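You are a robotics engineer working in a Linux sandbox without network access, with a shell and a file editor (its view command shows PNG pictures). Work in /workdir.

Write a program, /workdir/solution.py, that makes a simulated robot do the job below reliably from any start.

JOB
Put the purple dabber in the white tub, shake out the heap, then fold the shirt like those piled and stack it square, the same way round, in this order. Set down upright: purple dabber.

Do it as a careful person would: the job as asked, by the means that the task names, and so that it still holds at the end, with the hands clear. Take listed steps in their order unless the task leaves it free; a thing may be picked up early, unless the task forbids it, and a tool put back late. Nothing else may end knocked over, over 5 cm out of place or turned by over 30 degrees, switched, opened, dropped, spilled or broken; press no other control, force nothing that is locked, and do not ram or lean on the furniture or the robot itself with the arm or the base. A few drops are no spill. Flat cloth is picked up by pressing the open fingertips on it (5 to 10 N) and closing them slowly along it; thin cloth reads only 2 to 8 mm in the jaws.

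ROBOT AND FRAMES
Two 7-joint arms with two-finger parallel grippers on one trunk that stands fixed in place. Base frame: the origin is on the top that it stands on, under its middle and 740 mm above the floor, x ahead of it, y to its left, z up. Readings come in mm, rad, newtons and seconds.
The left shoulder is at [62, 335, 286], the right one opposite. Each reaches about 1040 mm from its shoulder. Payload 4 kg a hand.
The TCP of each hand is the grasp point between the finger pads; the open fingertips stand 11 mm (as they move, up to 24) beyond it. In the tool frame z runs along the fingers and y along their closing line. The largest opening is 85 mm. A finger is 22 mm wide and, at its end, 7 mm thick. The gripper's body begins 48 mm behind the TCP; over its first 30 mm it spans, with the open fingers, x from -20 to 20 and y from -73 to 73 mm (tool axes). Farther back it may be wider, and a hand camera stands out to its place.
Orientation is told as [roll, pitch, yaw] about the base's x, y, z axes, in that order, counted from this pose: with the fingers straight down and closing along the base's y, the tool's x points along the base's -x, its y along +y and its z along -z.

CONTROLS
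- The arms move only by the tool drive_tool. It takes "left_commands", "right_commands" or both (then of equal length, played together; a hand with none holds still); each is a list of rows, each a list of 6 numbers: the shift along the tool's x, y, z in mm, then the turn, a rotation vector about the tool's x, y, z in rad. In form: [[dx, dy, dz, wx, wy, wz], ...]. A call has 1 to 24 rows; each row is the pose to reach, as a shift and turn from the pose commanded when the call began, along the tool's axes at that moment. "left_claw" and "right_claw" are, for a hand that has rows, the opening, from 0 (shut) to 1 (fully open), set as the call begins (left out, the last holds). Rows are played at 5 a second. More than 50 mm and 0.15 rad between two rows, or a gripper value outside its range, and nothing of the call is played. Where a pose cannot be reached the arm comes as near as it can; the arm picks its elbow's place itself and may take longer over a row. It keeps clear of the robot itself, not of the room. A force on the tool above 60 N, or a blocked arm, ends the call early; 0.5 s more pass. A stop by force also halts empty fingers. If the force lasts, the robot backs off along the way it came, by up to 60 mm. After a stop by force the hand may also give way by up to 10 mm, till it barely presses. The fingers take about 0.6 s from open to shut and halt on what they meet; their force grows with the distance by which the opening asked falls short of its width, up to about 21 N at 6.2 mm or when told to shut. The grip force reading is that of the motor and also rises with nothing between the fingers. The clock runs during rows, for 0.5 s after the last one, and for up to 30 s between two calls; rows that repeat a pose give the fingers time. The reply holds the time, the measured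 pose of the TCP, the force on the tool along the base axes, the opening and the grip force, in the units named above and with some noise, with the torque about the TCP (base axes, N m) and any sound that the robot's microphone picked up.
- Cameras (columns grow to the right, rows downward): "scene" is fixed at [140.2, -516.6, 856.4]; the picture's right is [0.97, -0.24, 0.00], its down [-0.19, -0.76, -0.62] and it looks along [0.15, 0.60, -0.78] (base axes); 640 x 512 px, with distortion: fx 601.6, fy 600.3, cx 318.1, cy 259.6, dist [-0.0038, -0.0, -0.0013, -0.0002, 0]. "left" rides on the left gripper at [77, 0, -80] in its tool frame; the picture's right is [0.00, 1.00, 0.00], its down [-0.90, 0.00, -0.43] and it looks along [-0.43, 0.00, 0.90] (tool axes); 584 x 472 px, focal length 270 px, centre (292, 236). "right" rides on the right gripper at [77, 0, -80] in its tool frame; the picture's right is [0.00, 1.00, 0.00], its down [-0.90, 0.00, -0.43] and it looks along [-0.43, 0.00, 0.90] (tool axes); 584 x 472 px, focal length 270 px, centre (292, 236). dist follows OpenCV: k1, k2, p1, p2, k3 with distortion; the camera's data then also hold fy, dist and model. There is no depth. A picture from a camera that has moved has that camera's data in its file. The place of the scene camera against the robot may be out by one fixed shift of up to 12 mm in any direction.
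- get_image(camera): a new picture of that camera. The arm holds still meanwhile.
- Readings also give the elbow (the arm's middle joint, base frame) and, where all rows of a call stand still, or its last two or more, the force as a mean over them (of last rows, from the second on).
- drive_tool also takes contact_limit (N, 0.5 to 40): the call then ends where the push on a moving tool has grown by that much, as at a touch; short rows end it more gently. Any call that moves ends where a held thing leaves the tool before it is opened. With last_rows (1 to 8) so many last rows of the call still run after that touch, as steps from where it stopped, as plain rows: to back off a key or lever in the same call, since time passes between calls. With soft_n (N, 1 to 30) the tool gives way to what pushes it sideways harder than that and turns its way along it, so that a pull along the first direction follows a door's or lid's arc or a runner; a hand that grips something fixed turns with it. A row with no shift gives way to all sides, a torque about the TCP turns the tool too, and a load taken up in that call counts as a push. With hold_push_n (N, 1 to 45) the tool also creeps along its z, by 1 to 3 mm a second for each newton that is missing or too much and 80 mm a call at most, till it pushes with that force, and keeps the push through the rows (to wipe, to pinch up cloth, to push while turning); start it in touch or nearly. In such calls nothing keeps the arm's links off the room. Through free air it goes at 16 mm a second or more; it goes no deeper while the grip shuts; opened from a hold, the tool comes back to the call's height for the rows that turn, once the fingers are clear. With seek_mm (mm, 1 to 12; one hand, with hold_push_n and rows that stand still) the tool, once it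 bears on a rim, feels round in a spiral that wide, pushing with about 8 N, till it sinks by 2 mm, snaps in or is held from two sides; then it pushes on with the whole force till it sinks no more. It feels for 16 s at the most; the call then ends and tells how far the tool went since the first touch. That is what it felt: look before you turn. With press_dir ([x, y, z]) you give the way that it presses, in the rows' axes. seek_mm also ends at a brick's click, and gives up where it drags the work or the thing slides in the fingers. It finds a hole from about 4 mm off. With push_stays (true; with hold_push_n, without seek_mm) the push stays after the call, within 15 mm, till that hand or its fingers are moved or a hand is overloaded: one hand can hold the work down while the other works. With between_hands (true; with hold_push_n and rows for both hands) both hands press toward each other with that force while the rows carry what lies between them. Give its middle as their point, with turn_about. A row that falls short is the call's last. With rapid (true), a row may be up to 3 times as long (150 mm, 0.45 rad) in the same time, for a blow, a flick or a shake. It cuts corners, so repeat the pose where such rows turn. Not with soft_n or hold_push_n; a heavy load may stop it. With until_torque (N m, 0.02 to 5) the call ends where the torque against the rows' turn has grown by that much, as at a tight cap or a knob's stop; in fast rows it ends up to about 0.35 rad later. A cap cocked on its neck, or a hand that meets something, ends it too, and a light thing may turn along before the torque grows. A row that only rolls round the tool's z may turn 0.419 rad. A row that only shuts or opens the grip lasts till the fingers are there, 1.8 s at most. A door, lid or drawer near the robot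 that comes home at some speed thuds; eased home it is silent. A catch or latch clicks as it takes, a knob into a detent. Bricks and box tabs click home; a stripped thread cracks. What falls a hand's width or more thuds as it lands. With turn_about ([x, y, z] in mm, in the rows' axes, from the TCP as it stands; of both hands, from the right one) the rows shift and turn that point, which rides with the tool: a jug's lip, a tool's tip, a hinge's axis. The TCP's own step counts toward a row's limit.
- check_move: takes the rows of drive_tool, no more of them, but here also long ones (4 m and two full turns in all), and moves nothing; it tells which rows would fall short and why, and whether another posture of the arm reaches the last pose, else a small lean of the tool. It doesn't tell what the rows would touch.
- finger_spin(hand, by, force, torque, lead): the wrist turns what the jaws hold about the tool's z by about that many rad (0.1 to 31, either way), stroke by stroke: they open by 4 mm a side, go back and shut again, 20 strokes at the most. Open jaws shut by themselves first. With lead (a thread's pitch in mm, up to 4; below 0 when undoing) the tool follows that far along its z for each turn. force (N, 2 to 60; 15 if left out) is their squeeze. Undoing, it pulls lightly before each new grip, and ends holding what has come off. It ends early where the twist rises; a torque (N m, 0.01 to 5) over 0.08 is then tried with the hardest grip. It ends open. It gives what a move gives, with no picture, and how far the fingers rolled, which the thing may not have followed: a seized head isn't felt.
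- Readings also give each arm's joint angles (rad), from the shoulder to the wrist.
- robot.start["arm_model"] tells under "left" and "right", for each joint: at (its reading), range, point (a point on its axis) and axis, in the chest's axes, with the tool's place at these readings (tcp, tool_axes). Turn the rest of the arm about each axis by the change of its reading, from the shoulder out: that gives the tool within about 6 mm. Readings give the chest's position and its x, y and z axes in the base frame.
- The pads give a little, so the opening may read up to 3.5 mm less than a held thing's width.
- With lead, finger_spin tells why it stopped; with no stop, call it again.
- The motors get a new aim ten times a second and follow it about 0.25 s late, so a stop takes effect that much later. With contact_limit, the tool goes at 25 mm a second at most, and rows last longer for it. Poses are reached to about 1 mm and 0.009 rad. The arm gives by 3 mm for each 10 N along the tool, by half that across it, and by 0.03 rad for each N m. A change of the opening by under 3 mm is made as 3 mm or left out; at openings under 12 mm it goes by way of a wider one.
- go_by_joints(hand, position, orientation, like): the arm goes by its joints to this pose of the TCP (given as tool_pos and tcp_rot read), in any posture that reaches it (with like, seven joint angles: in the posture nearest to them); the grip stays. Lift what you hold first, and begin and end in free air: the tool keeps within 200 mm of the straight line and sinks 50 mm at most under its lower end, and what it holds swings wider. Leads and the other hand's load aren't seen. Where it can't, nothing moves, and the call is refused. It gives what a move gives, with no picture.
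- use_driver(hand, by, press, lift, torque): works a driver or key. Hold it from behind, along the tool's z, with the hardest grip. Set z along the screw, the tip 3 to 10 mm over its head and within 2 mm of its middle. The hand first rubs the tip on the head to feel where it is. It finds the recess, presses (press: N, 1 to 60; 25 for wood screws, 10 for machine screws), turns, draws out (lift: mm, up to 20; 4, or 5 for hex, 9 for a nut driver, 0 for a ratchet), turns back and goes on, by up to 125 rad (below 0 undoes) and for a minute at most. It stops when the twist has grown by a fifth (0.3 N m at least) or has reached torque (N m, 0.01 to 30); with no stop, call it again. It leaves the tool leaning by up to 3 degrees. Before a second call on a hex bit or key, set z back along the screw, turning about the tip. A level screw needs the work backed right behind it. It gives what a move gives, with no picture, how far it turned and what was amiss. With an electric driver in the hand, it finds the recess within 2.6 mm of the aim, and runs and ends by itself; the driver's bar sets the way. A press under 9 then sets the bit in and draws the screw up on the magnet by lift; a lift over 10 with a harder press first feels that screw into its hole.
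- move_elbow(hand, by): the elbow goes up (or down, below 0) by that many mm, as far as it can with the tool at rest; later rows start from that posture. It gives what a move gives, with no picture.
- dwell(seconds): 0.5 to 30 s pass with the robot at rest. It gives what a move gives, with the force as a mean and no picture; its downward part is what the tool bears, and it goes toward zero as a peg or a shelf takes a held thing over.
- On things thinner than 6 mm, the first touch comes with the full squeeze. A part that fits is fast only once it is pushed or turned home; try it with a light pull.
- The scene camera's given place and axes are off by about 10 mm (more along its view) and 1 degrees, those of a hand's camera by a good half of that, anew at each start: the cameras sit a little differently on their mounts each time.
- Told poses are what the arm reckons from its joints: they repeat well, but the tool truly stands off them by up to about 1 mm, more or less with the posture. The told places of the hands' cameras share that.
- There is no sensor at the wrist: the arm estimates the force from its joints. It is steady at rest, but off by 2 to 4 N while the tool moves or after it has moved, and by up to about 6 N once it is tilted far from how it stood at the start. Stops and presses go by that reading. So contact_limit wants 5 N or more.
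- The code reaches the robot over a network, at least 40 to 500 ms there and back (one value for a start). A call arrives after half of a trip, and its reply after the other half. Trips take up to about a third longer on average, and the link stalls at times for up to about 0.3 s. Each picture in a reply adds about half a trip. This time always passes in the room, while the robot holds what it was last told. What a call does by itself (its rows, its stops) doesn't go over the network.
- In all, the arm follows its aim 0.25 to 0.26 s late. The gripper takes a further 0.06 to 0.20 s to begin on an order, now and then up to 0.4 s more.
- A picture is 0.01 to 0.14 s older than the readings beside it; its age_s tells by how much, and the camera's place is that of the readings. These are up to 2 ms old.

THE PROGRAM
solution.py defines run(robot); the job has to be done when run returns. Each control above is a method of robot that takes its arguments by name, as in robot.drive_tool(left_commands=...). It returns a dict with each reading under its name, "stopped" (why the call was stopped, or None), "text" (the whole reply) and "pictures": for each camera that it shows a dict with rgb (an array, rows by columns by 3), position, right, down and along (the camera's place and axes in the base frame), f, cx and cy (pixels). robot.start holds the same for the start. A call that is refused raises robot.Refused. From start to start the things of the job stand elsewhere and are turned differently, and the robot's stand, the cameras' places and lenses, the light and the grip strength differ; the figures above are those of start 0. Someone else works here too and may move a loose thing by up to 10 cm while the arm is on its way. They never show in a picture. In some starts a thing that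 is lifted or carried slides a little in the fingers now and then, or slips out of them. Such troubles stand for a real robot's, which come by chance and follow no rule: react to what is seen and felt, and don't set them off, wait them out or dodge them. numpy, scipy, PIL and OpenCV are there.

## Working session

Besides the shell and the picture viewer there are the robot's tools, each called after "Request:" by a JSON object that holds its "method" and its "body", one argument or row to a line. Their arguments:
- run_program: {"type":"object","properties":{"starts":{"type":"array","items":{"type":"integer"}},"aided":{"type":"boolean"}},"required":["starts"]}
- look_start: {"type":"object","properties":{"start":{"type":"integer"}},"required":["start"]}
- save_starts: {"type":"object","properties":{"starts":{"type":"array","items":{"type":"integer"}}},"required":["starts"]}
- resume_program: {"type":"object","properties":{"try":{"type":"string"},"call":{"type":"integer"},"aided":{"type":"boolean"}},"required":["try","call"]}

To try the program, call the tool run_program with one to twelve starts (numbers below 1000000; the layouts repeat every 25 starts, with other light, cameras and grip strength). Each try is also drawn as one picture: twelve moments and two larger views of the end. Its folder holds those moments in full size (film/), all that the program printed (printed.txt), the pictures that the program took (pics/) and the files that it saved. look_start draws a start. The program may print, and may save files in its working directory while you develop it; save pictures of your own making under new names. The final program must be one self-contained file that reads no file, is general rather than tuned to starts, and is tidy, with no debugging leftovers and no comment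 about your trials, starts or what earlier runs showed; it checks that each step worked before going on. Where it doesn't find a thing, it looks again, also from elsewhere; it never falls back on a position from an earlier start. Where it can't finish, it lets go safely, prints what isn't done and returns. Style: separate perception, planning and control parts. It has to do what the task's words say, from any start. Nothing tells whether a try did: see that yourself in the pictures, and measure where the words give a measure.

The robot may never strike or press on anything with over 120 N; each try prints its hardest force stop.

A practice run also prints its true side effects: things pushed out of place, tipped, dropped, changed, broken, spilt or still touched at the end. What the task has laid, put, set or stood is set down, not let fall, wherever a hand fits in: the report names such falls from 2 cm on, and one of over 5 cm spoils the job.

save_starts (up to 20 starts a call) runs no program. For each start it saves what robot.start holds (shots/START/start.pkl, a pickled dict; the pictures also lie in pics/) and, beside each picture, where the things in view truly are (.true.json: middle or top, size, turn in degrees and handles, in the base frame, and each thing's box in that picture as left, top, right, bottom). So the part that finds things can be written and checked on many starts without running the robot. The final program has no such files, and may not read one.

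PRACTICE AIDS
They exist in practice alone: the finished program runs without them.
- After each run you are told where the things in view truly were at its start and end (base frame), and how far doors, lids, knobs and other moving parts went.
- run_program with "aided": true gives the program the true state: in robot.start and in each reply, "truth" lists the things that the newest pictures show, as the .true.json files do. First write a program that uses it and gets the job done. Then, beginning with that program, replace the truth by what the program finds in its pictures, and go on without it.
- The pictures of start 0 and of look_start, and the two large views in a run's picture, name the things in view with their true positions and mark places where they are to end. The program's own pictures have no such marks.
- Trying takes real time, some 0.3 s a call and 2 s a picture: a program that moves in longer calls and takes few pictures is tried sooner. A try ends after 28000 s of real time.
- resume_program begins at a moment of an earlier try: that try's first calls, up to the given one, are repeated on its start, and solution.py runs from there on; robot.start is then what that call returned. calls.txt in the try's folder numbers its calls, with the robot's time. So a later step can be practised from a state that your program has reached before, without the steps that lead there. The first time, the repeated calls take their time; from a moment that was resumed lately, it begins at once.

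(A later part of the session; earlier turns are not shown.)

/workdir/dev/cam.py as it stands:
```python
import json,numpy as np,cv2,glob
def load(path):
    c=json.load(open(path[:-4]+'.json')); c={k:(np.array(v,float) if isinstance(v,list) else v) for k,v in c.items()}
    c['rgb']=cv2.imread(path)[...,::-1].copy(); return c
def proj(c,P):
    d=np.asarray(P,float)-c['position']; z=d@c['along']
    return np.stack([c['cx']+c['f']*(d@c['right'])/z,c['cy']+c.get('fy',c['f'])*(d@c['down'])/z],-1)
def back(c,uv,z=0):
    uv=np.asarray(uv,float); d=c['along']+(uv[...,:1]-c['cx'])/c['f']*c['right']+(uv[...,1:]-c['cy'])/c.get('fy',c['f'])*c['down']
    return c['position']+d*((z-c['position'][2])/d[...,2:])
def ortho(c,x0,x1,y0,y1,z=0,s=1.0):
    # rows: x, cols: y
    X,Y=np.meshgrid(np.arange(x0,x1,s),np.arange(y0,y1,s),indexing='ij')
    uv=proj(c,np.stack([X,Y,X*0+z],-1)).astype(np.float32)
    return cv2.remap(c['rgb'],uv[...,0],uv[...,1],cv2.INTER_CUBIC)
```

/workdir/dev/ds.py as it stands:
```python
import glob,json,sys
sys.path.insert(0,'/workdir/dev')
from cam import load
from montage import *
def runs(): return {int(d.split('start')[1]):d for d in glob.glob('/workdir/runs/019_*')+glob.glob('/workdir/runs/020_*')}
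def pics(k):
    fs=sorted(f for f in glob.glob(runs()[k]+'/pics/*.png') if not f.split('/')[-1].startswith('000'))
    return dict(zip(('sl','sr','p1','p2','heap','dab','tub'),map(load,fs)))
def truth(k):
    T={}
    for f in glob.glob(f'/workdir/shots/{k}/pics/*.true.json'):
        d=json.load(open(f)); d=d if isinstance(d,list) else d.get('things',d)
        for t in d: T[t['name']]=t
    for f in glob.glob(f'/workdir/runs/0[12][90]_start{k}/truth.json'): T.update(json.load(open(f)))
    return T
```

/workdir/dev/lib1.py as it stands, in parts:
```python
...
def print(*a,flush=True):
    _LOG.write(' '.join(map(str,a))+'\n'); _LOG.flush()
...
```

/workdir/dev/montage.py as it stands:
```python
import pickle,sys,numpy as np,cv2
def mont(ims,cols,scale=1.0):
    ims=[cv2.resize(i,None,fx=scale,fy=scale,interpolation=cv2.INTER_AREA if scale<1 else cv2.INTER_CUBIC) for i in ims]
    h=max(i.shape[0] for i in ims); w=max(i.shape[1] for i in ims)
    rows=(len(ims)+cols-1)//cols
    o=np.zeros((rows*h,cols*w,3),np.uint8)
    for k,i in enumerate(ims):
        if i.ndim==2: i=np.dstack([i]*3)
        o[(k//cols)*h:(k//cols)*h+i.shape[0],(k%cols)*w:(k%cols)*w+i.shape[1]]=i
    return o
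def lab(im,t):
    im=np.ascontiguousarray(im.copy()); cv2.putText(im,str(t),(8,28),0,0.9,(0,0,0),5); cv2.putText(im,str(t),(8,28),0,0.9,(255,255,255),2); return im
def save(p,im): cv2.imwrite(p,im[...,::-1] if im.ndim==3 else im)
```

```bash
cd /workdir; cat src/d_act.py src/e_job.py
```

```text
# ----------------------------------------------------------------------------
# Control
# ----------------------------------------------------------------------------

class Interrupted(Exception):
    """A move did not go as planned; the step has to be looked at again."""


class Rig:
    """The two arms and their cameras."""

    def __init__(self, robot, scene):
        self.robot, self.scene, self.readings = robot, scene, robot.start
        self.now = self.measured()
        self.openings = np.full(2, FULL_OPENING)
        self.shifts = {}

    def measured(self):
        frames = [(vec(*self.readings[hand + "_tool_pos"]),
                   Rotation.from_euler("xyz", self.readings[hand + "_tcp_rot"]).as_matrix() @ TOOL_AT_ZERO) for hand in HANDS]
        return np.array([pose_of(hand, *frame) for hand, frame in zip(HANDS, frames)])

    def widths(self):
        return vec(*[self.readings[hand + "_grip_width"] for hand in HANDS])

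    def holding(self):
        return (self.openings == 0) & (self.widths() > 0.6)

    def swing_to(self, hand, goal):
        """Bring one arm by its joints to a pose, with the elbow up."""
        posture = Posture(hand, goal)
        self.readings = self.robot.go_by_joints(
            hand=hand, position=posture.tcp.tolist(), like=posture.joints(),
            orientation=Rotation.from_matrix(posture.axes @ TOOL_AT_ZERO).as_euler("xyz").tolist())
        self.now = self.measured()

    def raise_elbows(self):
        """Bring elbows that have strayed back to where the plans take them to be."""
        for hand, row in zip(HANDS, self.now):
            astray = Posture(hand, row).elbow - self.readings[hand + "_elbow"]
            if length(astray) > 70:
                self.readings = self.robot.move_elbow(hand=hand, by=float(max(astray[2], 0) + 10))

    def rows_to(self, stations, step):
        """Stations at the spacing of the robot's rows."""
        rows, stations = [], np.concatenate([self.now[None], stations])
        for a, b in zip(stations[:-1], stations[1:]):
            turn = np.radians(np.abs(b[:, 3] - a[:, 3]) + length(b[:, 4:] - a[:, 4:]))
            count = max(1, np.ceil(length(b[:, :3] - a[:, :3]).max() / step), np.ceil(turn.max() / 0.135))
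            rows += list(np.linspace(a, b, int(count) + 1)[1:])
        return np.array(rows)

    def drive(self, stations, opening=None, step=45.0, **options):
        """Move both hands through stations. With a contact limit, returns whether they met something."""
        rows = self.rows_to(stations, step)
        if opening is not None:
            self.openings = np.broadcast_to(opening, 2).astype(float)
            options.update({hand + "_claw": float(width / FULL_OPENING) for hand, width in zip(HANDS, self.openings)})
        for part in np.array_split(rows, (len(rows) + 23) // 24):
            (places, axes), (place, frame) = tool_frames(part), tool_frames(self.now)
            for k, hand in enumerate(HANDS):
                turns = Rotation.from_matrix(frame[k].T @ axes[:, k]).as_rotvec()
                options[hand + "_commands"] = np.c_[(places[:, k] - place[k]) @ frame[k], turns].tolist()
            self.readings = self.robot.drive_tool(**options)
            self.now, stopped = part[-1], self.readings["stopped"]
            short = "out of reach" in self.readings["text"] or length(self.measured()[:, :3] - self.now[:, :3]).max() > 15
            if stopped or short:
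                self.now = self.measured()
                if stopped and "contact_limit" in options and "left the tool" not in stopped:
                    return True
                self.scene.caution = min(self.scene.caution + 12 * ("other arm" in self.readings["text"]), 36)
                raise Interrupted(stopped or "an arm fell short of its pose")
        return False

    def set_jaws(self, opening):
        self.drive([self.now], opening)

    def travel(self, goal, opening=None):
        """Move the empty hands to a station; where they are held up, plan the rest of the way anew."""
        for tries_left in (2, 1, 0):
            way = plan_travel(self.now, goal, self.scene)
            try:
                for part in np.array_split(way, (len(way) + 5) // 6):
                    self.drive(part, opening)
                    self.raise_elbows()
                return
            except Interrupted:
                if not tries_left:
                    raise
                self.raise_elbows()

    def picture(self, hand):
        picture = self.robot.get_image(camera=hand)["pictures"][hand]
        if self.shifts.get(hand) is None and self.widths()[HANDS.index(hand)] > FULL_OPENING - 1:
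            self.shifts[hand] = camera_shift(picture)
        other = 1 - HANDS.index(hand)
        parts = [*map(column, HANDS), (MAST_SPHERES[:, :3], MAST_SPHERES[:, 3]), Posture(HANDS[other], self.now[other]).spheres()]
        return View(picture, np.zeros(3) if self.shifts.get(hand) is None else self.shifts[hand], parts)

    def look(self, target, z, distance, headings):
        """A view of a place from above, with empty hands."""
        hand, station = plan_look(self.now, target, z, distance, headings, self.scene)
        self.travel(station, FULL_OPENING)
        return self.picture(hand)

    def pinch(self, station, opening, z):
        """Press the open fingertips of both hands on the cloth and shut them."""
        if station is None:
            raise Interrupted("the hands cannot take the shirt there")
        self.travel(standing_on(station, z + 90, opening), opening)
        for deeper in (0, 1.5):
            self.drive([standing_on(station, z + height, opening) for height in (15, -deeper)], opening)
            self.set_jaws(0)
            if self.holding().all():
                return
            self.set_jaws(opening)
        raise Interrupted("a pinch took no cloth")

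    def carry(self, hold, bars, **options):
        """Move the pinched cloth along bars."""
        met = self.drive(plan_carry(self.now, hold, bars, self.scene), **options)
        if not self.holding().all():
            raise Interrupted("the cloth slipped out of a hand")
        return met

    def let_go(self, opening):
        self.set_jaws(np.maximum(opening, self.openings))
        self.drive([lifted(self.now, np.minimum(self.now[:, 2] + 70, TRAVEL_HEIGHT + 40))])


class Job:
    """The steps of the job; each looks before it acts and checks what came of it."""

    def __init__(self, robot):
        self.scene = Scene()
        self.rig = Rig(robot, self.scene)
        self.dabber = self.shirt = None

    # Finding things

    def locate(self, name, find, guess, z, distance, headings=range(-180, 180, 30)):
        """Look at a thing from above: where it should be, and failing that all over the table."""
        search = [vec(340, y) for y in (0, -560, 560, -250, 250)]
        aim, sightings = guess, 0
        while aim is not None or search:
            if aim is None:
                thing = find(self.rig.look(search.pop(0), 0, 560, (0,)))
            else:
                thing = find(self.rig.look(aim, z, distance, headings))
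                sightings += thing is not None
                if thing and (sightings > 2 or not thing.cut and length(thing.place - aim) < distance / 4):
                    return thing
                distance = min(distance * 1.15, 620) if thing and thing.cut else distance
            aim = thing and thing.place
        raise Unfinished(f"the {name} was not found")

    def survey(self):
        for hand, y in zip(HANDS, (300, -300)):
            self.rig.swing_to(hand, pose((400, y), 396, 0))
        views = [self.rig.picture(hand) for hand in HANDS]
        self.scene.table = find_table(views)

        def first(name, find, z, distance):
            seen = sorted(filter(None, map(find, views)), key=lambda thing: thing.cut)
            return seen[0] if seen else self.locate(name, find, None, z, distance)

        self.scene.pile = first("pile", find_pile, PILE_HEIGHT, 380)
        self.shirt = first("shirt", lambda view: find_shirt(view, 20), 0, 420)
        self.scene.tub = first("tub", find_tub, TUB_HEIGHT, 300)
        self.dabber = first("purple dabber", find_dabber, 25, 260)
        if self.scene.pile.cut:
            self.see_pile()

    def see_tub(self):
        """Look at the tub and return the view."""
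        scene, views = self.scene, []

        def find(view):
            views.append(view)
            return find_tub(view, scene.tub.place) or find_tub(view)

        scene.tub = self.locate("tub", find, scene.tub.place, TUB_HEIGHT, 280)
        scene.other_dabber = find_in_tub(views[-1], scene.tub)
        return views[-1]

    def see_pile(self):
        self.scene.pile = self.locate("pile", find_pile, self.scene.pile.place, PILE_HEIGHT, 360)

    def see_shirt(self, guess, heading, z, distance):
        headings = [wrap(heading + turn) for turn in (0, 90, 180, 270)]
        self.shirt = self.locate("shirt", lambda view: find_shirt(view, z), guess, z, distance, headings)

    # The dabber

    def put_dabber_in_tub(self):
        scene, free_spot = self.scene, self.dabber.place
        for _ in range(8):
            try:
                seen = find_dabber(self.see_tub())
                if seen and seen.lying is None and scene.tub.distance(seen.place) < 3 - DABBER_WIDTH / 2:
                    return
                self.dabber = self.locate("purple dabber", find_dabber, (seen or self.dabber).place, 25, 240)
                if self.dabber.lying is None:
                    self.move_dabber(plan_into_tub(self.rig.now, self.dabber, scene))
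                else:
                    self.move_dabber(plan_righting(self.rig.now, self.dabber, free_spot, scene))
            except Interrupted as trouble:
                log('trouble', trouble)
                self.rig.let_go(50)
        raise Unfinished("the purple dabber does not stand in the tub")

    def move_dabber(self, transfer):
        rig, hand, k = self.rig, transfer.hand, HANDS.index(transfer.hand)
        jaws = np.arange(2) == k

        def stations(*poses):
            return [alone(hand, row, rig.now, row) for row in poses]

        def set_down(goal):
            for limit in (6, 12):
                if rig.now[k, 2] > goal[2] + 2:
                    rig.drive(stations(goal - pose((0, 0), 2, 0)), step=4, contact_limit=limit)
            self.dabber = Dabber(goal[:2])
            rig.let_go(np.where(jaws, 44, FULL_OPENING))

        # It may have been moved while the hand came, so the hand goes down only when it is still right below.
        rig.travel(*stations(lifted(transfer.take, DABBER_HEIGHT + 20)), FULL_OPENING)
        seen = find_dabber(rig.picture(hand))
        if seen is None or length(seen.place - self.dabber.place) > 8:
            self.dabber = seen or self.dabber
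            raise Interrupted("the dabber is not under the hand")
        transfer.take[:2] += seen.place - self.dabber.place
        rig.set_jaws(np.where(jaws, 60 if self.dabber.lying is None else 46, FULL_OPENING))
        rig.drive(stations(transfer.take), step=6, contact_limit=12)
        rig.set_jaws(np.where(jaws, 0, FULL_OPENING))
        if not 12 < rig.widths()[k] < DABBER_WIDTH + 4:
            raise Interrupted("the dabber is not in the jaws")
        way = plan_low_way(transfer, [*self.scene.blocks, self.shirt.block(HEAP_HEIGHT)])
        try:
            rig.drive(stations(*way), step=30)
        finally:
            self.dabber = Dabber(rig.now[k, :2])
        if self.scene.tub.distance(transfer.put) < 0 and not shows_tub(rig.picture(hand), self.scene.tub):
            rig.drive(stations(*lifted(way[::-1], way[-1, 2] + 8)), step=30)
            set_down(transfer.take)
        else:
            set_down(transfer.put)

    # The shirt

    def stretch_and_shake(self, hang, span):
        """Draw the hands apart till the cloth is taut, up to a given span, and shake it. Returns the span."""
        rig, start = self.rig, hang.way[-1]
        rig.carry(hang.hold, hang.way)
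        if span > start[4] + 3:
            taut = rig.carry(hang.hold, [start, bar(start[:2], start[2], start[3], span)], contact_limit=7)
            span = length(rig.now[0, :2] - rig.now[1, :2]) - 8 * taut
        rig.raise_elbows()
        bars = [bar(start[:2], start[2] - dip, start[3], span) for dip in (0, 0, 90)]
        high, low = plan_carry(rig.now, hang.hold, bars, self.scene)[[0, -1]]
        rig.drive([low, high, low, high, high], step=140, rapid=True)
        return span

    def hang_by_corners(self, corners):
        """Lift the shirt by two corners, shake it and lay its lower part out. Returns the heading of the lay."""
        rig = self.rig
        hang = plan_corner_hang(rig.now, corner_pinches(corners), self.scene)
        rig.pinch(hang.station, 42, 0)
        span = self.stretch_and_shake(hang, max(SLEEVE_SPAN, hang.way[-1][4]))
        rig.carry(hang.hold, short_lay(hang.place, span - 6))
        rig.let_go(42)
        self.see_shirt(hang.place.world((180, 0)), hang.place.heading, 3, 500)
        return hang.place.heading

    def hang_by_hem(self, corners):
        """Lift the shirt by its hem, shake it and lay it flat. Returns the heading from its hem to its collar."""
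        rig = self.rig
        hang = plan_hem_hang(rig.now, hem_pinches(hem_frame(*corners), length(corners[0].place - corners[1].place)), self.scene)
        rig.pinch(hang.station, 36, 0)
        rig.carry(hang.hold, flat_lay(hang.place, self.stretch_and_shake(hang, HEM_SPAN)))
        rig.let_go(42)
        self.see_shirt(hang.place.world((210, 0)), hang.place.heading, 3, 560)
        return hang.place.heading

    def put_down(self):
        """After a mishap, get the shirt out of the hands and onto the free table, and look at it."""
        rig, place = self.rig, self.shirt.place
        if rig.holding().any() and rig.now[:, 2].max() > 50:
            k = int(np.argmax(rig.widths() * rig.holding()))
            rig.set_jaws(np.where(np.arange(2) == k, 0, 42))
            way, lay = plan_put_down(rig.now, HANDS[k], self.scene)
            try:
                rig.drive(way)
                place = lay.world((230, 0))
            except Interrupted:
                place = rig.now[k, :2]
        rig.let_go(42)
        self.see_shirt(place, 0, 5, 560)

    def shake_out(self):
        """Get the shirt to lie flat with its print up; returns the frame at its hem."""
        heading, by_hem = None, False
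        for _ in range(5):
            *corners, misfit = find_hem(self.shirt, heading)
            log('hem', corners, misfit, 'roof', self.shirt.roof, 'area', self.shirt.area)
            try:
                if by_hem and misfit < 14:
                    frame = align(self.shirt, hem_frame(*corners), 230)
                    report(self.shirt, frame)
                    if self.shirt.roof is not None:
                        return frame
                    heading, by_hem = self.hang_by_corners(shoulders(self.shirt, frame)), False
                elif misfit < 22:
                    heading, by_hem = self.hang_by_hem(corners), True
                else:
                    pair = sorted(far_corners(self.shirt)[0], key=lambda corner: -corner.place[1])
                    heading, by_hem = self.hang_by_corners(pair), False
            except Interrupted as trouble:
                log('trouble', trouble)
                self.put_down()
                heading, by_hem = None, False
        raise Unfinished("the shirt does not lie flat")

    def fold_under(self, frame, side):
        """Fold one side of the shirt, the left (1) or the right (-1), under its middle."""
        rig = self.rig
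        pinches = fold_line_pinches(frame, self.shirt, side)
        start = bar_between(*pinches)
        bars = fold_under_bars(start)
        hold, station, _ = plan_hold(rig.now, *pinches, bars[1::3], self.scene)
        rig.pinch(station, 36, 0)
        rig.carry(hold, [start, *bars], step=32)
        rig.let_go(40)

    def fold_sides(self, frame):
        self.fold_under(frame, 1)
        self.see_shirt(frame.world((215, -50)), frame.heading, 4, 560)
        frame = align(self.shirt, frame, 380, (0, 1), -FOLD_LINE)
        report(self.shirt, frame)
        self.fold_under(frame, -1)
        self.see_pile()
        self.see_shirt(frame.world((215, 0)), frame.heading, 8, 540)
        frame = align(self.shirt, frame, 380)
        report(self.shirt, frame)
        return frame

    def stack(self, strip):
        rig, pile = self.rig, self.scene.pile
        along = strip.local(self.shirt.points)[:, 0].max() - pile.size[0] - 8
        pinches = half_line_pinches(strip, along, np.ravel(self.shirt.sides(strip, vec(along))))
        start = bar_between(*pinches)
        lift, lay = stack_bars(start, pile)
        hold, station, _ = plan_hold(rig.now, *pinches, lift[-1:] + lay[::2], self.scene)
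        rig.pinch(station, 38, 0.5)
        rig.carry(hold, [start, *lift, lay[0]], step=38)
        peek(self)
        rig.carry(hold, lay, step=30)
        rig.let_go(47)
        self.see_shirt(pile.place, pile.frame.heading, PILE_HEIGHT + 20, 420)
        report(self.shirt, Frame(pile.frame.world((pile.size[0] / 2, 0)), pile.frame.heading + 180))

    def fold_and_stack(self):
        self.see_shirt(self.shirt.place, 0, 8, 340)
        for _ in range(2):
            frame = self.shake_out()
            try:
                return self.stack(self.fold_sides(frame))
            except Interrupted as trouble:
                log('trouble', trouble)
                self.put_down()


def run(robot):
    job = Job(robot)
    job.survey()
    log('survey', job.scene, job.dabber, job.shirt.place)
    job.put_dabber_in_tub()
    job.fold_and_stack()
```

```bash
cd /workdir/dev; for f in x3.py xhead.py xb.sh build.sh log.py lg.sh sim.py simall.sh fake.py fin.py row.py last.py show.py r3.py; do echo "=== $f"; cat $f; done
```

```text
=== x3.py


def run(robot):
    job, rig, scene, pile = setup(robot)
    job.see_shirt(vec(287, -45), 266, 8, 480)
    frame = square_up(job.shirt, Frame(vec(294, 67), 266)); report(job.shirt, frame)
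    side = 1
    pinches = [Pinch(frame.world((a, side * 88)), frame.heading + 90) for a in (20, 176)][::side]
    start = bar_between(*pinches); m, facing, span = start[:2], start[3], start[4] + 3
    lift = [bar(m + out * unit(facing), z, facing, span) for out, z in ((-10, 25), (-200, 220), (-170, 360))]
    top = Frame(pile.frame.world((pile.size[0] / 2, 0)), pile.frame.heading + 180)
    goal, facing = top.world((96, side * 94)), top.heading + 90 * side
    lay = [bar(goal + out * unit(facing), pile.top + z, facing, span, lean) for out, z, lean in (
        (-60, 315, 0), (-115, 262, 0), (-150, 225, 0), (-210, 175, 0), (-165, 150, 0), (-125, 115, 5), (-50, 45, 20), (-12, 18, 25))]
    hold, station, cost = plan_hold(rig.now, *pinches, [lift[-1], lay[0], lay[3], lay[-1]], scene); log('hold', hold, station, cost)
    rig.pinch(station, 40, 1)
    rig.carry(hold, [start, *lift, lay[0]], step=38)
    rig.carry(hold, lay[:4], step=25); rig.picture('left')
    rig.carry(hold, lay[3:6], step=25); rig.picture('left')
    rig.carry(hold, lay[5:], step=25)
    rig.let_go(47)
    job.see_shirt(pile.place, pile.frame.heading, PILE_HEIGHT + 20, 420)
    report(job.shirt, top)
    robot.get_image(camera='scene')
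=== xhead.py


def setup(robot):
    job = Job(robot); rig, scene = job.rig, job.scene
    scene.table = Block(Frame(vec(0, 220), 0), (1120, 1344), 0)
    scene.tub = Block(Frame(vec(446, -308), 24), (115, 115), 40)
    scene.pile = Block(Frame(vec(319, 389), -1.3), (227, 189), 46)
    log('find_pile', 'Block(frame=Frame(origin=([319., 389.]), heading=-1.3')
    return job, rig, scene, scene.pile


def square_up(outline, frame):
    for _ in range(2):
        offsets = np.arange(-120, 121, 10.0)
        slope, start = stats.theilslopes(outline.ends(frame, offsets)[0], offsets)[:2]
        frame = Frame(frame.world((start, 0)), frame.heading - np.degrees(np.arctan(slope)))
        frame.origin = frame.world((0, np.median(np.mean(outline.sides(frame, np.arange(20, 220, 10.0)), 0))))
    return frame
=== xb.sh
cd /workdir; sed '/^def run(robot)/,$d' src/e_job.py > /tmp/job.py; cat dev/xhead.py $1 >> /tmp/job.py; dev/build.sh /tmp/job.py; python3 -c "import ast;ast.parse(open('solution.py').read())"; date
=== build.sh
#!/bin/bash
# build.sh job_file [nolog]
cd /workdir; cat src/a_head.py src/b_see.py src/c_plan.py src/d_act.py $1 > solution.py; [ "$2" = nolog ] || cat dev/log.py >> solution.py
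=== log.py


# ---- development logging ----
import time, json, builtins, traceback
np.set_printoptions(precision=0, suppress=True, linewidth=200)
_LOG = open('log.txt', 'w'); _T = time.time(); _C = time.process_time()
def log(*a):
    _LOG.write(' '.join(map(str, a)) + '\n'); _LOG.flush()
def _dev(rep, h):
    p = pose_of(h, vec(*rep[h + "_tool_pos"]), Rotation.from_euler("xyz", rep[h + "_tcp_rot"]).as_matrix() @ TOOL_AT_ZERO)
    _RAW.write(json.dumps([h] + [list(map(float, rep[h + k])) for k in ('_tool_pos', '_tcp_rot', '_elbow', '_joint angles')]) + '\n'); _RAW.flush()
    return length(Posture(h, p).elbow - rep[h + '_elbow'])
_RAW = open('raw.txt', 'w')
def peek(job): job.rig.robot.get_image(camera='scene')
class _Spy:
    def __init__(s, robot): s.r = robot; s.Refused = robot.Refused; s.n = 0; s.start = robot.start
    def __getattr__(s, name):
        def call(**kw):
            s.n += 1
            rep = getattr(s.r, name)(**kw)
            who = '<'.join(f.name for f in traceback.extract_stack()[-2:-6:-1] if f.name not in ('drive', 'call'))
            if 'left_tool_pos' in rep:
                g = lambda v: ' '.join(f'{x:.0f}' for x in v)
                extra = [l for l in rep['text'].split('\n') if not l.startswith(('left_', 'right_', 'chest', 'clock', 'left joints', 'right joints'))]
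                log(f"#{s.n} {who} t={rep['clock']} ({time.time()-_T:.0f}s cpu {time.process_time()-_C:.0f}) " + ' '.join(
                    f"{h[0].upper()}({g(rep[h+'_tool_pos'])}) w{rep[h+'_grip_width']} F({g(rep[h+'_force'])}) e{_dev(rep, h):.0f}" for h in HANDS), rep['stopped'] or '', extra or '')
            else:
                log(f"#{s.n} {who} {name} {kw}")
                for t in rep.get('truth') or []:
                    if t.get('name', '').startswith('yellow'): log('   truth', {k: v for k, v in t.items() if k not in ('name', 'box')}.__repr__().replace('.0', ''))
            return rep
        return call
_run = run
def run(robot):
    spy = _Spy(robot)
    if 'left_tool_pos' not in robot.start: spy.start = spy.dwell(seconds=0.5)
    try: _run(spy)
    except Exception: log(traceback.format_exc()); builtins.print(traceback.format_exc().splitlines()[-1])
def report(o, frame):
    st = np.arange(10, 450, 30.0); st = st[st < frame.local(o.points)[:, 0].max()]
    log('frame', frame, 'area', round(o.area), 'cut', o.cut, 'roof', None if o.roof is None else frame.local(o.roof))
    log('   sides', *o.sides(frame, st)); log('   ends', *o.ends(frame, np.arange(-90, 91, 15)))
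def _tell(name):
    f = globals()[name]
    def g(*a, **k):
        t = time.process_time(); r = f(*a, **k)
        log(f'  {name} {time.process_time()-t:.1f}s ->', ' '.join(repr(r).split()).replace('np.float64','').replace('array','')[:700]); return r
    globals()[name] = g
for _n in ('plan_into_tub', 'plan_righting', 'shows_tub', 'plan_corner_hang', 'plan_hem_hang', 'find_dabber', 'find_tub', 'find_pile', 'camera_shift'): _tell(_n)
=== lg.sh
grep -v '^  find\|^  camera\|^find_pile' /workdir/runs/$1*/log.txt | sed 's/np.float64//g; s/array//g' | grep -v 'travel\|let_go\|get_image' | cut -c1-260
=== sim.py
"""Plan every step for every layout from the true places, and report the worst faults along the rows."""
import sys,os; sys.path.insert(0,'/workdir/dev'); os.makedirs('/tmp/dry',exist_ok=True); os.chdir('/tmp/dry')
from fake import Fake
from ds import truth
exec(open('/workdir/solution.py').read())
print=builtins.print
FRONT={7:515,8:515,9:512,22:512,14:465}; RIGHT={7:-400,8:-400,13:-400,14:-400,22:-400,24:-400,1:-552,11:-552,12:-552,4:-900,10:-752}
NAMES=['arms','cross']+[h+n for h in 'LR' for n in('near','far','bend','roll','body','room','rear')]
def world(k):
    T=truth(k); tp=T.get('folded blue painting shirt',dict(centre=[330,380],yaw=90)); tb=T['white tub']
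    r=RIGHT.get(k,-450)
    return Scene(Block(Frame(vec(0,(r+900)/2),0),(2*FRONT.get(k,563),900-r),0),Block(Frame(vec(*tb['centre'][:2]),tb['yaw']),(115,115),40),
            Block(Frame(vec(*T['orange dabber']['centre'][:2]),0),(34,34),54),Block(Frame(vec(*tp['centre'][:2]),tp['yaw']-90),(227,189),46)),T
class Rec(Rig):
    def __init__(s,*a): super().__init__(*a); s.tag=''; s.worst={}; s.lean={}; s.shifts={h:np.zeros(3) for h in HANDS}
    def rows_to(s,st,step):
        rows=super().rows_to(st,step); f=faults(rows,s.scene); e=3*np.log(np.expm1(np.maximum(f,1e-9))).max(0)
        s.worst[s.tag]=np.maximum(s.worst.get(s.tag,-99),e); s.lean[s.tag]=max(s.lean.get(s.tag,0),length(rows[...,4:]).max()); return rows
    def picture(s,hand): return None
class Shape:
    def __init__(s,pts,roof=None): s.points=np.vstack([np.linspace(a,b,int(length(b-a))+2) for a,b in zip(pts,np.roll(pts,-1,0))]); s.roof=roof; s.place=s.points.mean(0); s.area=0; s.cut=False
    sides=Outline.sides; ends=Outline.ends; block=Outline.block
def shirt_at(frame,w=158): return Shape(frame.world([(0,-w),(425-(w-48)*.4,-w),(425,-48),(425,48),(425-(w-48)*.4,w),(0,w)]))
shows_tub=peek=lambda *a:True
def go(k):
    scene,T=world(k); job=Job(Fake()); job.scene=scene; rig=job.rig=Rec(Fake((400,300,420),(400,-300,420)),scene)
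    c=vec(*T['yellow painting shirt']['centre'][:2]); oc=np.array(T['yellow painting shirt']['own_corners'])[:,:2]
    yaw=bearing(oc[3]-oc[2])-136.3+127.4; F=Frame(c,yaw-127.4)
    job.shirt=Shape(F.world([(100,0),(0,100),(-100,0),(0,-100)]))
    out=[]; t0=time.process_time(); last={}
    def look(place,heading,z,d): rig.tag+='_look'; last['p']=place; rig.look(place,z,d,[wrap(heading+t) for t in(0,90,180,270)])
    job.see_shirt=look
    rig.tag='dab'; D=Dabber(vec(*T['purple dabber']['centre'][:2])) if 'purple dabber' in T else None
    if D:
        job.dabber=D; globals()['find_dabber']=lambda v:D
        rig.look(scene.tub.place,40,280,range(-180,180,30)); rig.look(D.place,25,240,range(-180,180,30)); w=rig.widths; rig.widths=lambda:vec(23,23); job.move_dabber(plan_into_tub(rig.now,D,scene)); rig.widths=w
    rig.tag='heap'; look(c,0,8,340)
    rig.tag='h1'; heading=job.hang_by_corners([Corner(F.world((-74,62)),F.heading+130,90),Corner(F.world((46,-95)),F.heading-75,90)])
    F1=Frame(last['p']-120*unit(heading),heading); out.append(f'lay1 {F1.origin} {heading}')
    job.shirt=shirt_at(F1); rig.tag='h2'
    facing=job.hang_by_hem([Corner(F1.world((0,t)),0,90) for t in(152,-152)]); place=last['p']
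    F2=Frame(place-210*unit(facing),facing); out.append(f'flat {F2.origin} {facing}')
    job.shirt=shirt_at(F2)
    rig.tag='f1'; job.fold_under(F2,1); look(place,facing,4,560); rig.tag='f2'; job.fold_under(F2,-1); look(place,facing,4,540)
    job.shirt=shirt_at(F2,90); rig.tag='st'; job.stack(F2)
    print(k,*out,f't={rig.robot.t:.0f} cpu={time.process_time()-t0:.0f}','|',*[f"{t}:"+','.join(f'{NAMES[i]}{e[i]:.0f}' for i in np.flatnonzero(e>7)) for t,e in rig.worst.items() if e.max()>7],'| lean',*[f'{t}{v:.0f}' for t,v in rig.lean.items() if v>42],flush=True)
for k in map(int,sys.argv[1:]):
    try: go(k)
    except Exception: print(k,traceback.format_exc()[-300:]); break
=== simall.sh
cd /workdir; (OMP_NUM_THREADS=1 python3 dev/sim.py 0 1 2 3 4 5 6 7 8 9 10 11 > /tmp/a.txt & OMP_NUM_THREADS=1 python3 dev/sim.py 13 14 15 16 17 18 19 20 21 22 23 24 > /tmp/b.txt; wait; cat /tmp/a.txt /tmp/b.txt | tr -s ' ' | sed 's/\. / /g; s/\.\]/]/g; s/\.0 / /g')
=== fake.py
"""A stand-in robot that only integrates the rows, for dry runs of the planner."""
import numpy as np
from scipy.spatial.transform import Rotation as Rot
R0=np.diag([-1.,1,-1])
class Fake:
    class Refused(Exception): pass
    def __init__(s,L=(440,30,450),R=(380,-330,350)):
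        s.p={'left':np.array(L,float),'right':np.array(R,float)}; s.R={h:np.diag([1.,-1,-1]) for h in s.p}; s.w={h:85.3 for h in s.p}; s.t=0; s.start=s.rep()
    def rep(s):
        d={'clock':round(s.t,1),'stopped':None,'text':'clock'}
        for h in s.p: d.update({h+'_tool_pos':s.p[h].tolist(),h+'_tcp_rot':Rot.from_matrix(s.R[h]@R0).as_euler('xyz').tolist(),h+'_grip_width':s.w[h],h+'_force':[0,0,0],h+'_joint angles':[0]*7,h+'_elbow':[0,0,0]})
        return d
    def drive_tool(s,**k):
        f=3 if k.get('rapid') else 1
        for h in s.p:
            rows=np.array(k[h+'_commands']); P=np.vstack([np.zeros(6),rows]); Q=Rot.from_rotvec(P[:,3:])
            assert len(rows)<=24 and np.linalg.norm(np.diff(P[:,:3],axis=0),axis=1).max()<=50*f and (Q[:-1].inv()*Q[1:]).magnitude().max()<=0.15*f,(h,rows)
            s.p[h]=s.p[h]+s.R[h]@rows[-1,:3]; s.R[h]=s.R[h]@Q[-1].as_matrix()
            if h+'_claw' in k: s.w[h]=round(max(3,k[h+'_claw']*85),1)
        s.t+=0.2*len(rows)+0.7; return s.rep()
    def move_elbow(s,hand,by): return s.rep()
    def go_by_joints(s,hand,position,orientation,like):
        s.p[hand]=np.array(position); s.R[hand]=Rot.from_euler('xyz',orientation).as_matrix()@R0; s.t+=7; return s.rep()
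    def get_image(s,camera):
        return {'pictures':{camera:dict(rgb=np.zeros((472,584,3),np.uint8),position=s.p[camera],right=[1,0,0],down=[0,-1,0],along=[0,0,-1],f=270,cx=292,cy=236)}}
=== fin.py
import sys,glob,os,re
from cam import *; from montage import *
# fin.py run starts... : last hand picture, top view about the pile, with the pile's outline
ims=[]
for s in sys.argv[2:]:
    d=f'/workdir/runs/{sys.argv[1]}_start{s}' if '_' not in s else f'/workdir/runs/{s}'
    fs=sorted(glob.glob(d+'/pics/*_left.png')+glob.glob(d+'/pics/*_right.png'))
    l=[x for x in open(d+'/log.txt') if 'find_pile' in x and 'Block' in x][-1]
    m=re.search(r'origin=\(\[ *([-\d.]+), *([-\d.]+)\]\), heading=\(?([-\d.]+)',l); x,y,h=map(float,m.groups())
    sc=0.6; R=190
    im=ortho(load(fs[-1]),int(x)-R,int(x)+R,int(y)-R,int(y)+R,60,sc).copy()
    n=im.shape[0]; M=cv2.getRotationMatrix2D((n/2,n/2),-h,1); im=cv2.warpAffine(im,M,(n,n))
    for g,c in ((0,(0,0,255)),(25,(255,0,0))):
        cv2.rectangle(im,(int(n/2-(94.5+g)/sc),int(n/2-(114.5+g)/sc)),(int(n/2+(94.5+g)/sc),int(n/2+(114.5+g)/sc)),c,1)
    ims.append(lab(im,s))
save('/workdir/viz/t.png',mont(ims,min(len(ims),4),0.75))
=== row.py
import sys,glob,os,re
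from montage import *
# row.py run scale first_index starts... : one row of hand pictures for each start
run,sc,first=sys.argv[1],float(sys.argv[2]),int(sys.argv[3]); rows=[]
for s in sys.argv[4:]:
    fs=[f for f in sorted(glob.glob(f'/workdir/runs/{run}_start{s}/pics/*.png')) if int(os.path.basename(f).split('_')[0])>=first]
    rows.append([lab(cv2.imread(f)[:300,100:484,::-1],s+':'+os.path.basename(f)[:-4]) for f in fs])
n=max(map(len,rows)); ims=[]
for r in rows: ims+=r+[np.zeros_like(r[0])]*(n-len(r))
save('/workdir/viz/s.png',mont(ims,n,sc))
=== last.py
import sys,glob,os
from montage import *
d=sorted(glob.glob(f'/workdir/runs/{sys.argv[1]}*'))[-1]; n=int(sys.argv[2]); cols=int(sys.argv[3]); sc=float(sys.argv[4])
fs=sorted(glob.glob(d+'/pics/*.png'))[-n:]
save('/workdir/viz/s.png',mont([lab(cv2.resize(cv2.imread(f)[...,::-1],(584,472)),os.path.basename(f)[:-4]) for f in fs],cols,sc))
=== show.py
import sys,glob,os
from montage import *
# usage: show.py run cols scale [names...]
run=sorted(glob.glob(f'/workdir/runs/{sys.argv[1]}*'))[-1]; cols=int(sys.argv[2]); sc=float(sys.argv[3])
fs=[]
for n in (sys.argv[4:] or ['']):
    if '-' in n:
        a,b=n.split('-'); fs+=[f for f in sorted(glob.glob(f'{run}/pics/*.png')) if int(a)<=int(os.path.basename(f).split('_')[0])<=int(b)]
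    else: fs+=sorted(glob.glob(f'{run}/pics/{n}*.png'))
if not sys.argv[4:]: fs=[f for f in fs if not os.path.basename(f).startswith('000')]
save('/workdir/viz/s.png',mont([lab(cv2.imread(f)[...,::-1],os.path.basename(f)[:-4]) for f in fs],cols,sc))
print(len(fs))
=== r3.py
import pickle
exec(open('/workdir/src/a_head.py').read())
np.set_printoptions(precision=2,suppress=True,linewidth=200)
data,S=pickle.load(open('/workdir/runs/029_start5/data.pkl','rb'))
def fk(h,q):
    M=S['arm_model'][h]; R=np.eye(3); t=np.zeros(3); pts=[]; ax=[]
    for k in range(7):
        p,a=np.array(M['point'][k]),np.array(M['axis'][k]); pts.append(R@p+t); ax.append(R@a)
        Q=Rotation.from_rotvec(a*(q[k]-M['at'][k])).as_matrix(); t=t+R@(p-Q@p); R=R@Q
    tcp=R@M['tcp']+t; J=np.vstack([np.cross(ax,tcp-np.array(pts)).T/1000,np.array(ax).T])
    return tcp,R,J
if __name__=='__main__':
  for h in HANDS:
    q0=np.array(S['arm_model'][h]['at']); print(h,'start',np.degrees(q0))
    X=[];Y=[]
    for k,a,b in data:
        if len(k['left_commands'])>1: continue
        qa,qb=np.array(a[h+'_joint angles']),np.array(b[h+'_joint angles']); q=(qa+qb)/2
        J=fk(h,q)[2]; n=linalg.null_space(J)[:,0]; n*=np.sign(n[2])
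        Y.append(n@(qb-qa)); X.append(np.r_[n,n*q])
        if h=='left' and len(Y)%3==0: print(np.degrees(q).round(),'null step',np.degrees(Y[-1]).round(2),'n',n,'to start',(n@(q0-q)).round(2),'to zero',(n@-q).round(2))
    X,Y=np.array(X),np.array(Y); print('rms',np.degrees(Y.std()),'mean',np.degrees(Y.mean()))
    Z=np.c_[X[:,:7],X[:,7:].sum(1)]; c=np.linalg.lstsq(Z,Y,rcond=None)[0]; print('gain',-c[7],'rest',np.degrees(-c[:7]/c[7]),'res',np.degrees((Y-Z@c).std()))
```

```bash
cd /workdir; cp -r src src_v2; cat dev/x2.py; python3 - <<'E'
import sys; sys.path.insert(0,'dev')
from ds import truth
import numpy as np
for k in range(25):
    T=truth(k); p=T.get('folded blue painting shirt'); s=T['yellow painting shirt']; oc=np.array(s['own_corners'])[:,:2]; d=oc[3]-oc[2]
    print(k, p and (np.round(p['centre']), p['yaw']), np.round(s['centre']), round(np.degrees(np.arctan2(d[1],d[0]))), np.round(T['white tub']['centre']))
print(list(truth(5).keys())); print(truth(5)['folded blue painting shirt'])
E
```

```text
def report(o, frame):
    st = np.arange(10, 450, 30.0)
    log('frame', frame, 'area', round(o.area), 'cut', o.cut, 'roof', None if o.roof is None else frame.local(o.roof))
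    log('   sides', *o.sides(frame, st)); log('   ends', *o.ends(frame, np.arange(-90, 91, 15)))

def fold_under(rig, o, frame, side, height):
    t = side * 92
    near, far = (v[0] for v in o.ends(frame, [t]))
    hem, sh = (Pinch(frame.world((a, t)), frame.heading + 90) for a in (near + 24, far - 22))
    a, b = (hem, sh)[::side]
    start = bar_between(a, b); m, facing, span = start[:2], start[3], start[4] + 3
    out = unit(facing)
    top = bar(m - out * (height - 12), height, facing, span)
    down = [bar(m + out * d, z, facing, span, l) for d, z, l in ((-110, 115, 5), (-30, 45, 20), (14, 14, 25))]
    hold, st, cost = plan_hold(rig.now, a, b, [top] + down, rig.blocks); log('hold', hold, st, cost)
    rig.pinch(st, 36, -0.5)
    rig.carry(hold, [start, bar(m - 10 * out, 25, facing, span), top], step=35)
    rig.carry(hold, [top] + down, step=30)
    rig.let_go(40)

def run(robot):
    rig = Rig(robot)
    pile = Frame(vec(300, 433), 17)
    o = find_shirt(rig.look(vec(345, 20), 540, (0,)), 3)
    a, b, misfit = find_hem(o); log(a, b, misfit)
    frame = align(o, Frame((a.place + b.place) / 2, bearing(b.place - a.place) + 90), 230); report(o, frame)
    fold_under(rig, o, frame, 1, 180)
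    o = find_shirt(rig.look(frame.world((220, -40)), 420, (-90, 90)), 4)
    frame = align(o, frame, 380, (0, 1), -90); report(o, frame)
    fold_under(rig, o, frame, -1, 172)
    o = find_shirt(rig.look(frame.world((220, 0)), 340, (-90, 90)), 6)
    frame = align(o, frame, 380); report(o, frame)
    tips = frame.local(o.points)[:, 0].max(); s = tips - 238
    r, l = (v[0] for v in o.sides(frame, np.array([s])))
    a, b = (Pinch(frame.world((s, t)), frame.heading) for t in (r + 18, l - 18))
    start = bar_between(a, b); m, facing, span = start[:2], start[3], start[4] + 2
    out = unit(facing)
    up = [bar(m - 10 * out, 25, facing, span), bar(m - 200 * out, 215, facing, span), bar(m - 215 * out, 310, facing, span)]
    down = [bar(pile.world((112 + d, 0)), 46 + z, pile.heading, span, l) for d, z, l in ((-240, 265, 0), (-240, 228, 0), (-120, 125, 12), (-40, 50, 28), (0, 20, 30))]
    hold, st, cost = plan_hold(rig.now, a, b, up + down, rig.blocks); log('hold', hold, st, cost)
    rig.pinch(st, 38, 0.5)
    rig.carry(hold, [start] + up, step=35)
    rig.picture('left'); rig.picture('right'); robot.get_image(camera='scene')
    rig.carry(hold, [up[-1], bar(pile.world((-60, -150)), 320, pile.heading, span)] + down[:1])
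    rig.carry(hold, down, step=30)
    rig.let_go(47)
    o = find_shirt(rig.look(pile.origin, 300), 60); report(o, Frame(pile.world((115, 0)), pile.heading + 180))
    robot.get_image(camera='scene')
0 (array([300., 433.,  35.]), 107.0) [ 246. -223.   32.] 136 [ 441. -231.   20.]
1 (array([372., 306.,  35.]), 90.0) [ 232. -318.   32.] 104 [ 460. -304.   20.]
2 (array([321., 409.,  35.]), 103.0) [ 204. -195.   32.] 109 [ 386. -290.   20.]
3 (array([385., 395.,  35.]), 89.0) [ 197. -120.   32.] 97 [ 454. -260.   20.]
4 (array([348., -67.,  35.]), 117.0) [ 229. -641.   32.] 110 [ 446. -738.   20.]
5 (array([319., 386.,  35.]), 89.0) [ 204. -189.   32.] 102 [ 449. -309.   20.]
6 (array([342., 412.,  35.]), 96.0) [ 252. -206.   32.] 90 [ 423. -320.   20.]
7 (array([283., 477.,  35.]), 82.0) [ 165. -172.   32.] 126 [ 396. -224.   20.]
8 (array([292., 460.,  35.]), 83.0) [ 165. -126.   32.] 110 [ 368. -261.   20.]
9 (array([316., 421.,  35.]), 97.0) [198. -91.  32.] 112 [ 399. -280.   20.]
10 (array([334., 129.,  35.]), 96.0) [ 248. -492.   32.] 91 [ 396. -623.   20.]
11 (array([327., 307.,  35.]), 77.0) [ 231. -251.   32.] 112 [ 440. -438.   20.]
12 None [ 257. -283.   32.] 131 [ 415. -404.   20.]
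13 (array([334., 460.,  35.]), 79.0) [ 220. -171.   32.] 118 [445. -89.  20.]
14 (array([282., 447.,  35.]), 84.0) [ 106. -153.   32.] 132 [ 330. -282.   20.]
15 (array([305., 406.,  35.]), 94.0) [ 222. -159.   32.] 97 [ 448. -219.   20.]
16 (array([382., 431.,  35.]), 87.0) [ 218. -165.   32.] 134 [ 479. -259.   20.]
17 (array([302., 419.,  35.]), 102.0) [ 174. -166.   32.] 123 [ 389. -314.   20.]
18 (array([337., 430.,  35.]), 62.0) [ 177. -162.   32.] 108 [ 347. -353.   20.]
19 (array([322., 417.,  35.]), 91.0) [ 187. -201.   32.] 127 [ 441. -332.   20.]
20 (array([307., 424.,  35.]), 81.0) [ 220. -208.   32.] 87 [ 459. -176.   20.]
21 (array([308., 401.,  35.]), 92.0) [ 195. -200.   32.] 88 [ 432. -143.   20.]
22 (array([325., 460.,  35.]), 105.0) [ 203. -142.   32.] 127 [ 407. -197.   20.]
23 (array([377., 433.,  35.]), 103.0) [ 204. -205.   32.] 119 [ 332. -339.   20.]
24 (array([337., 463.,  35.]), 102.0) [242. -34.  32.] 117 [ 432. -250.   20.]
['purple dabber', 'dabber tub', 'yellow painting shirt', 'white tub', 'orange dabber', 'folded blue painting shirt', 'folded red painting shirt', 'shirt tray']
{'name': 'folded blue painting shirt', 'centre': [319.0, 386.0, 35.0], 'size': [189.0, 229.0, 21.0], 'yaw': 89.0, 'tilt': 0, 'foot_top_z': [25.0, 46.0]}
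```

```bash
cd /workdir; python3 - <<'E'
import sys; sys.path.insert(0,'dev')
from ds import truth
for n,v in truth(5).items(): print(n, {k:x for k,x in v.items() if k!='own_corners'})
E
ls runs | tail -20; cat runs/028*/printed.txt; bash dev/lg.sh 028 | tail -30
```

```text
purple dabber {'name': 'purple dabber', 'centre': [441.0, 229.0, 25.0], 'size': [34.0, 34.0, 50.0], 'yaw': 95.0, 'tilt': 0, 'foot_top_z': [0.0, 50.0]}
dabber tub {'name': 'dabber tub', 'top': [449.0, -309.0, 4.0], 'size': [109.0, 109.0], 'yaw': 114.0}
yellow painting shirt {'name': 'yellow painting shirt', 'centre': [204.0, -189.0, 32.0], 'corners': [[302.0, -224.0, 2.0], [253.0, -101.0, 3.0], [116.0, -147.0, 7.0], [186.0, -292.0, 14.0]], 'top_z': 111.0, 'lies_open': 0.19, 'neck': [204.0, -231.0, 34.0]}
white tub {'name': 'white tub', 'centre': [449.0, -309.0, 20.0], 'size': [115.0, 115.0, 40.0], 'yaw': 114.0, 'tilt': 0, 'foot_top_z': [0.0, 40.0]}
orange dabber {'name': 'orange dabber', 'centre': [408.0, -293.0, 29.0], 'size': [34.0, 34.0, 50.0], 'yaw': 114.0, 'tilt': 0, 'foot_top_z': [4.0, 54.0]}
folded blue painting shirt {'name': 'folded blue painting shirt', 'centre': [319.0, 386.0, 35.0], 'size': [189.0, 229.0, 21.0], 'yaw': 89.0, 'tilt': 0, 'foot_top_z': [25.0, 46.0]}
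folded red painting shirt {'name': 'folded red painting shirt', 'centre': [312.0, 387.0, 14.0], 'size': [189.0, 229.0, 21.0], 'yaw': 88.0, 'tilt': 0, 'foot_top_z': [2.0, 26.0]}
shirt tray {'name': 'shirt tray', 'centre': [316.0, 385.0, 7.0], 'size': [235.0, 280.0, 13.0], 'yaw': 88.0, 'tilt': 0, 'foot_top_z': [0.0, 13.0]}
025_start22
025_start3
025_start4
025_start5
025_start7
026_start0
026_start1
026_start10
026_start13
026_start14
026_start2
026_start20
026_start22
026_start3
026_start4
026_start5
026_start7
027_start5
028_start5
029_start5
   truth {'centre': [287, -38, 8], 'corners': [[455, 47, 23], [134, 75, 17], [95, -83, 28], [470, -117, 19]], 'top_z': 30, 'own_corners': [[430, -113, 5], [146, -77, 2], [123, -54, 1], [471, -66, 6]], 'lies_open': 0.51, 'neck': [274, -161, 2]}
frame Frame(origin=([292.,  66.]), heading=(264.5720662938205)) area 76116 cut False roof [100. -13.]
   sides [-166. -162. -168. -180. -192. -196. -165. -101.] [163. 160. 174. 193. 202. 194. 146.  76.]
   ends [ 1.  1. -1.  0. -1. -1. -2. -1. -0.  0. -1. -0.  0.] [223. 228. 236. 240. 233. 229. 228. 228. 231. 236. 230. 221. 213.]
hold Hold(side=1, turns=([0., 0.])) [[ 378.   38.    0.   85.    0.    1.]
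 [ 363. -118.    0.   85.   -0.   -2.]] 7.91345696418959
#5 pinch<run<run t=165.5 (116s cpu 1) L(378 38 26) w41.2 F(-2 2 11) e37 R(363 -120 26) w40.1 F(-0 1 9) e55  
#6 set_jaws<pinch<run t=171.1 (178s cpu 1) L(379 38 28) w5.5 F(-2 0 13) e37 R(364 -119 28) w6.8 F(0 1 11) e55  
#7 carry<run<run t=174.9 (205s cpu 1) L(230 85 385) w4.4 F(-2 1 0) e2 R(195 -71 384) w6.8 F(1 -0 -1) e20  
#8 carry<run<run t=178.8 (228s cpu 1) L(415 353 385) w4.4 F(-1 0 0) e8 R(253 348 382) w6.1 F(-0 0 -1) e33  
#9 carry<run<run t=181.7 (245s cpu 1) L(417 504 245) w4.4 F(-1 -0 -0) e33 R(256 492 240) w6.1 F(-2 -2 -1) e31  
   truth {'centre': [330, 489, 130], 'corners': [[430, 527, 132], [204, 539, 104], [292, 363, 50], [380, 414, 47]], 'top_z': 236, 'own_corners': [[263, 504, 150], [258, 430, 62], [296, 368, 47], [312, 466, 89]], 'lies_open': 0.18, 'neck': [211, 526, 159]}
#11 carry<run<run t=184.3 (263s cpu 1) L(416 416 185) w4.4 F(-1 1 -1) e30 R(255 412 182) w6.1 F(0 1 -0) e45  
   truth {'centre': [329, 445, 90], 'corners': [[426, 389, 98], [422, 517, 83], [201, 494, 75], [221, 421, 170]], 'top_z': 176, 'own_corners': [[258, 428, 91], [257, 427, 58], [296, 368, 47], [313, 441, 61]], 'lies_open': 0.19, 'neck': [205, 456, 102]}
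#13 carry<run<run t=186.7 (283s cpu 1) L(413 295 86) w4.4 F(0 1 2) e73 R(253 295 84) w6.1 F(1 -1 1) e66  
   truth {'centre': [329, 389, 59], 'corners': [[433, 302, 58], [424, 471, 72], [218, 482, 57], [218, 294, 65]], 'top_z': 87, 'own_corners': [[254, 375, 54], [256, 419, 51], [296, 368, 47], [308, 402, 56]], 'lies_open': 0.3, 'neck': [207, 378, 47]}
frame Frame(origin=([432., 386.]), heading=178.7) area 41585 cut False roof [101.   2.]
   sides [-82. -87. -91. -93. -93. -92. -93. -82.] [89. 94. 94. 95. 97. 99. 99. 95.]
   ends [43.  1. -1. -0.  1.  4.  5.  5.  5.  5.  5.  2. 10.] [211. 222. 226. 229. 237. 232. 227. 225. 225. 227. 233. 228. 222.]
   truth {'centre': [329, 389, 59], 'corners': [[433, 302, 58], [424, 471, 72], [218, 482, 57], [218, 294, 65]], 'top_z': 87, 'own_corners': [[254, 375, 54], [256, 419, 51], [296, 368, 47], [308, 402, 56]], 'lies_open': 0.3, 'neck': [207, 378, 47]}
```

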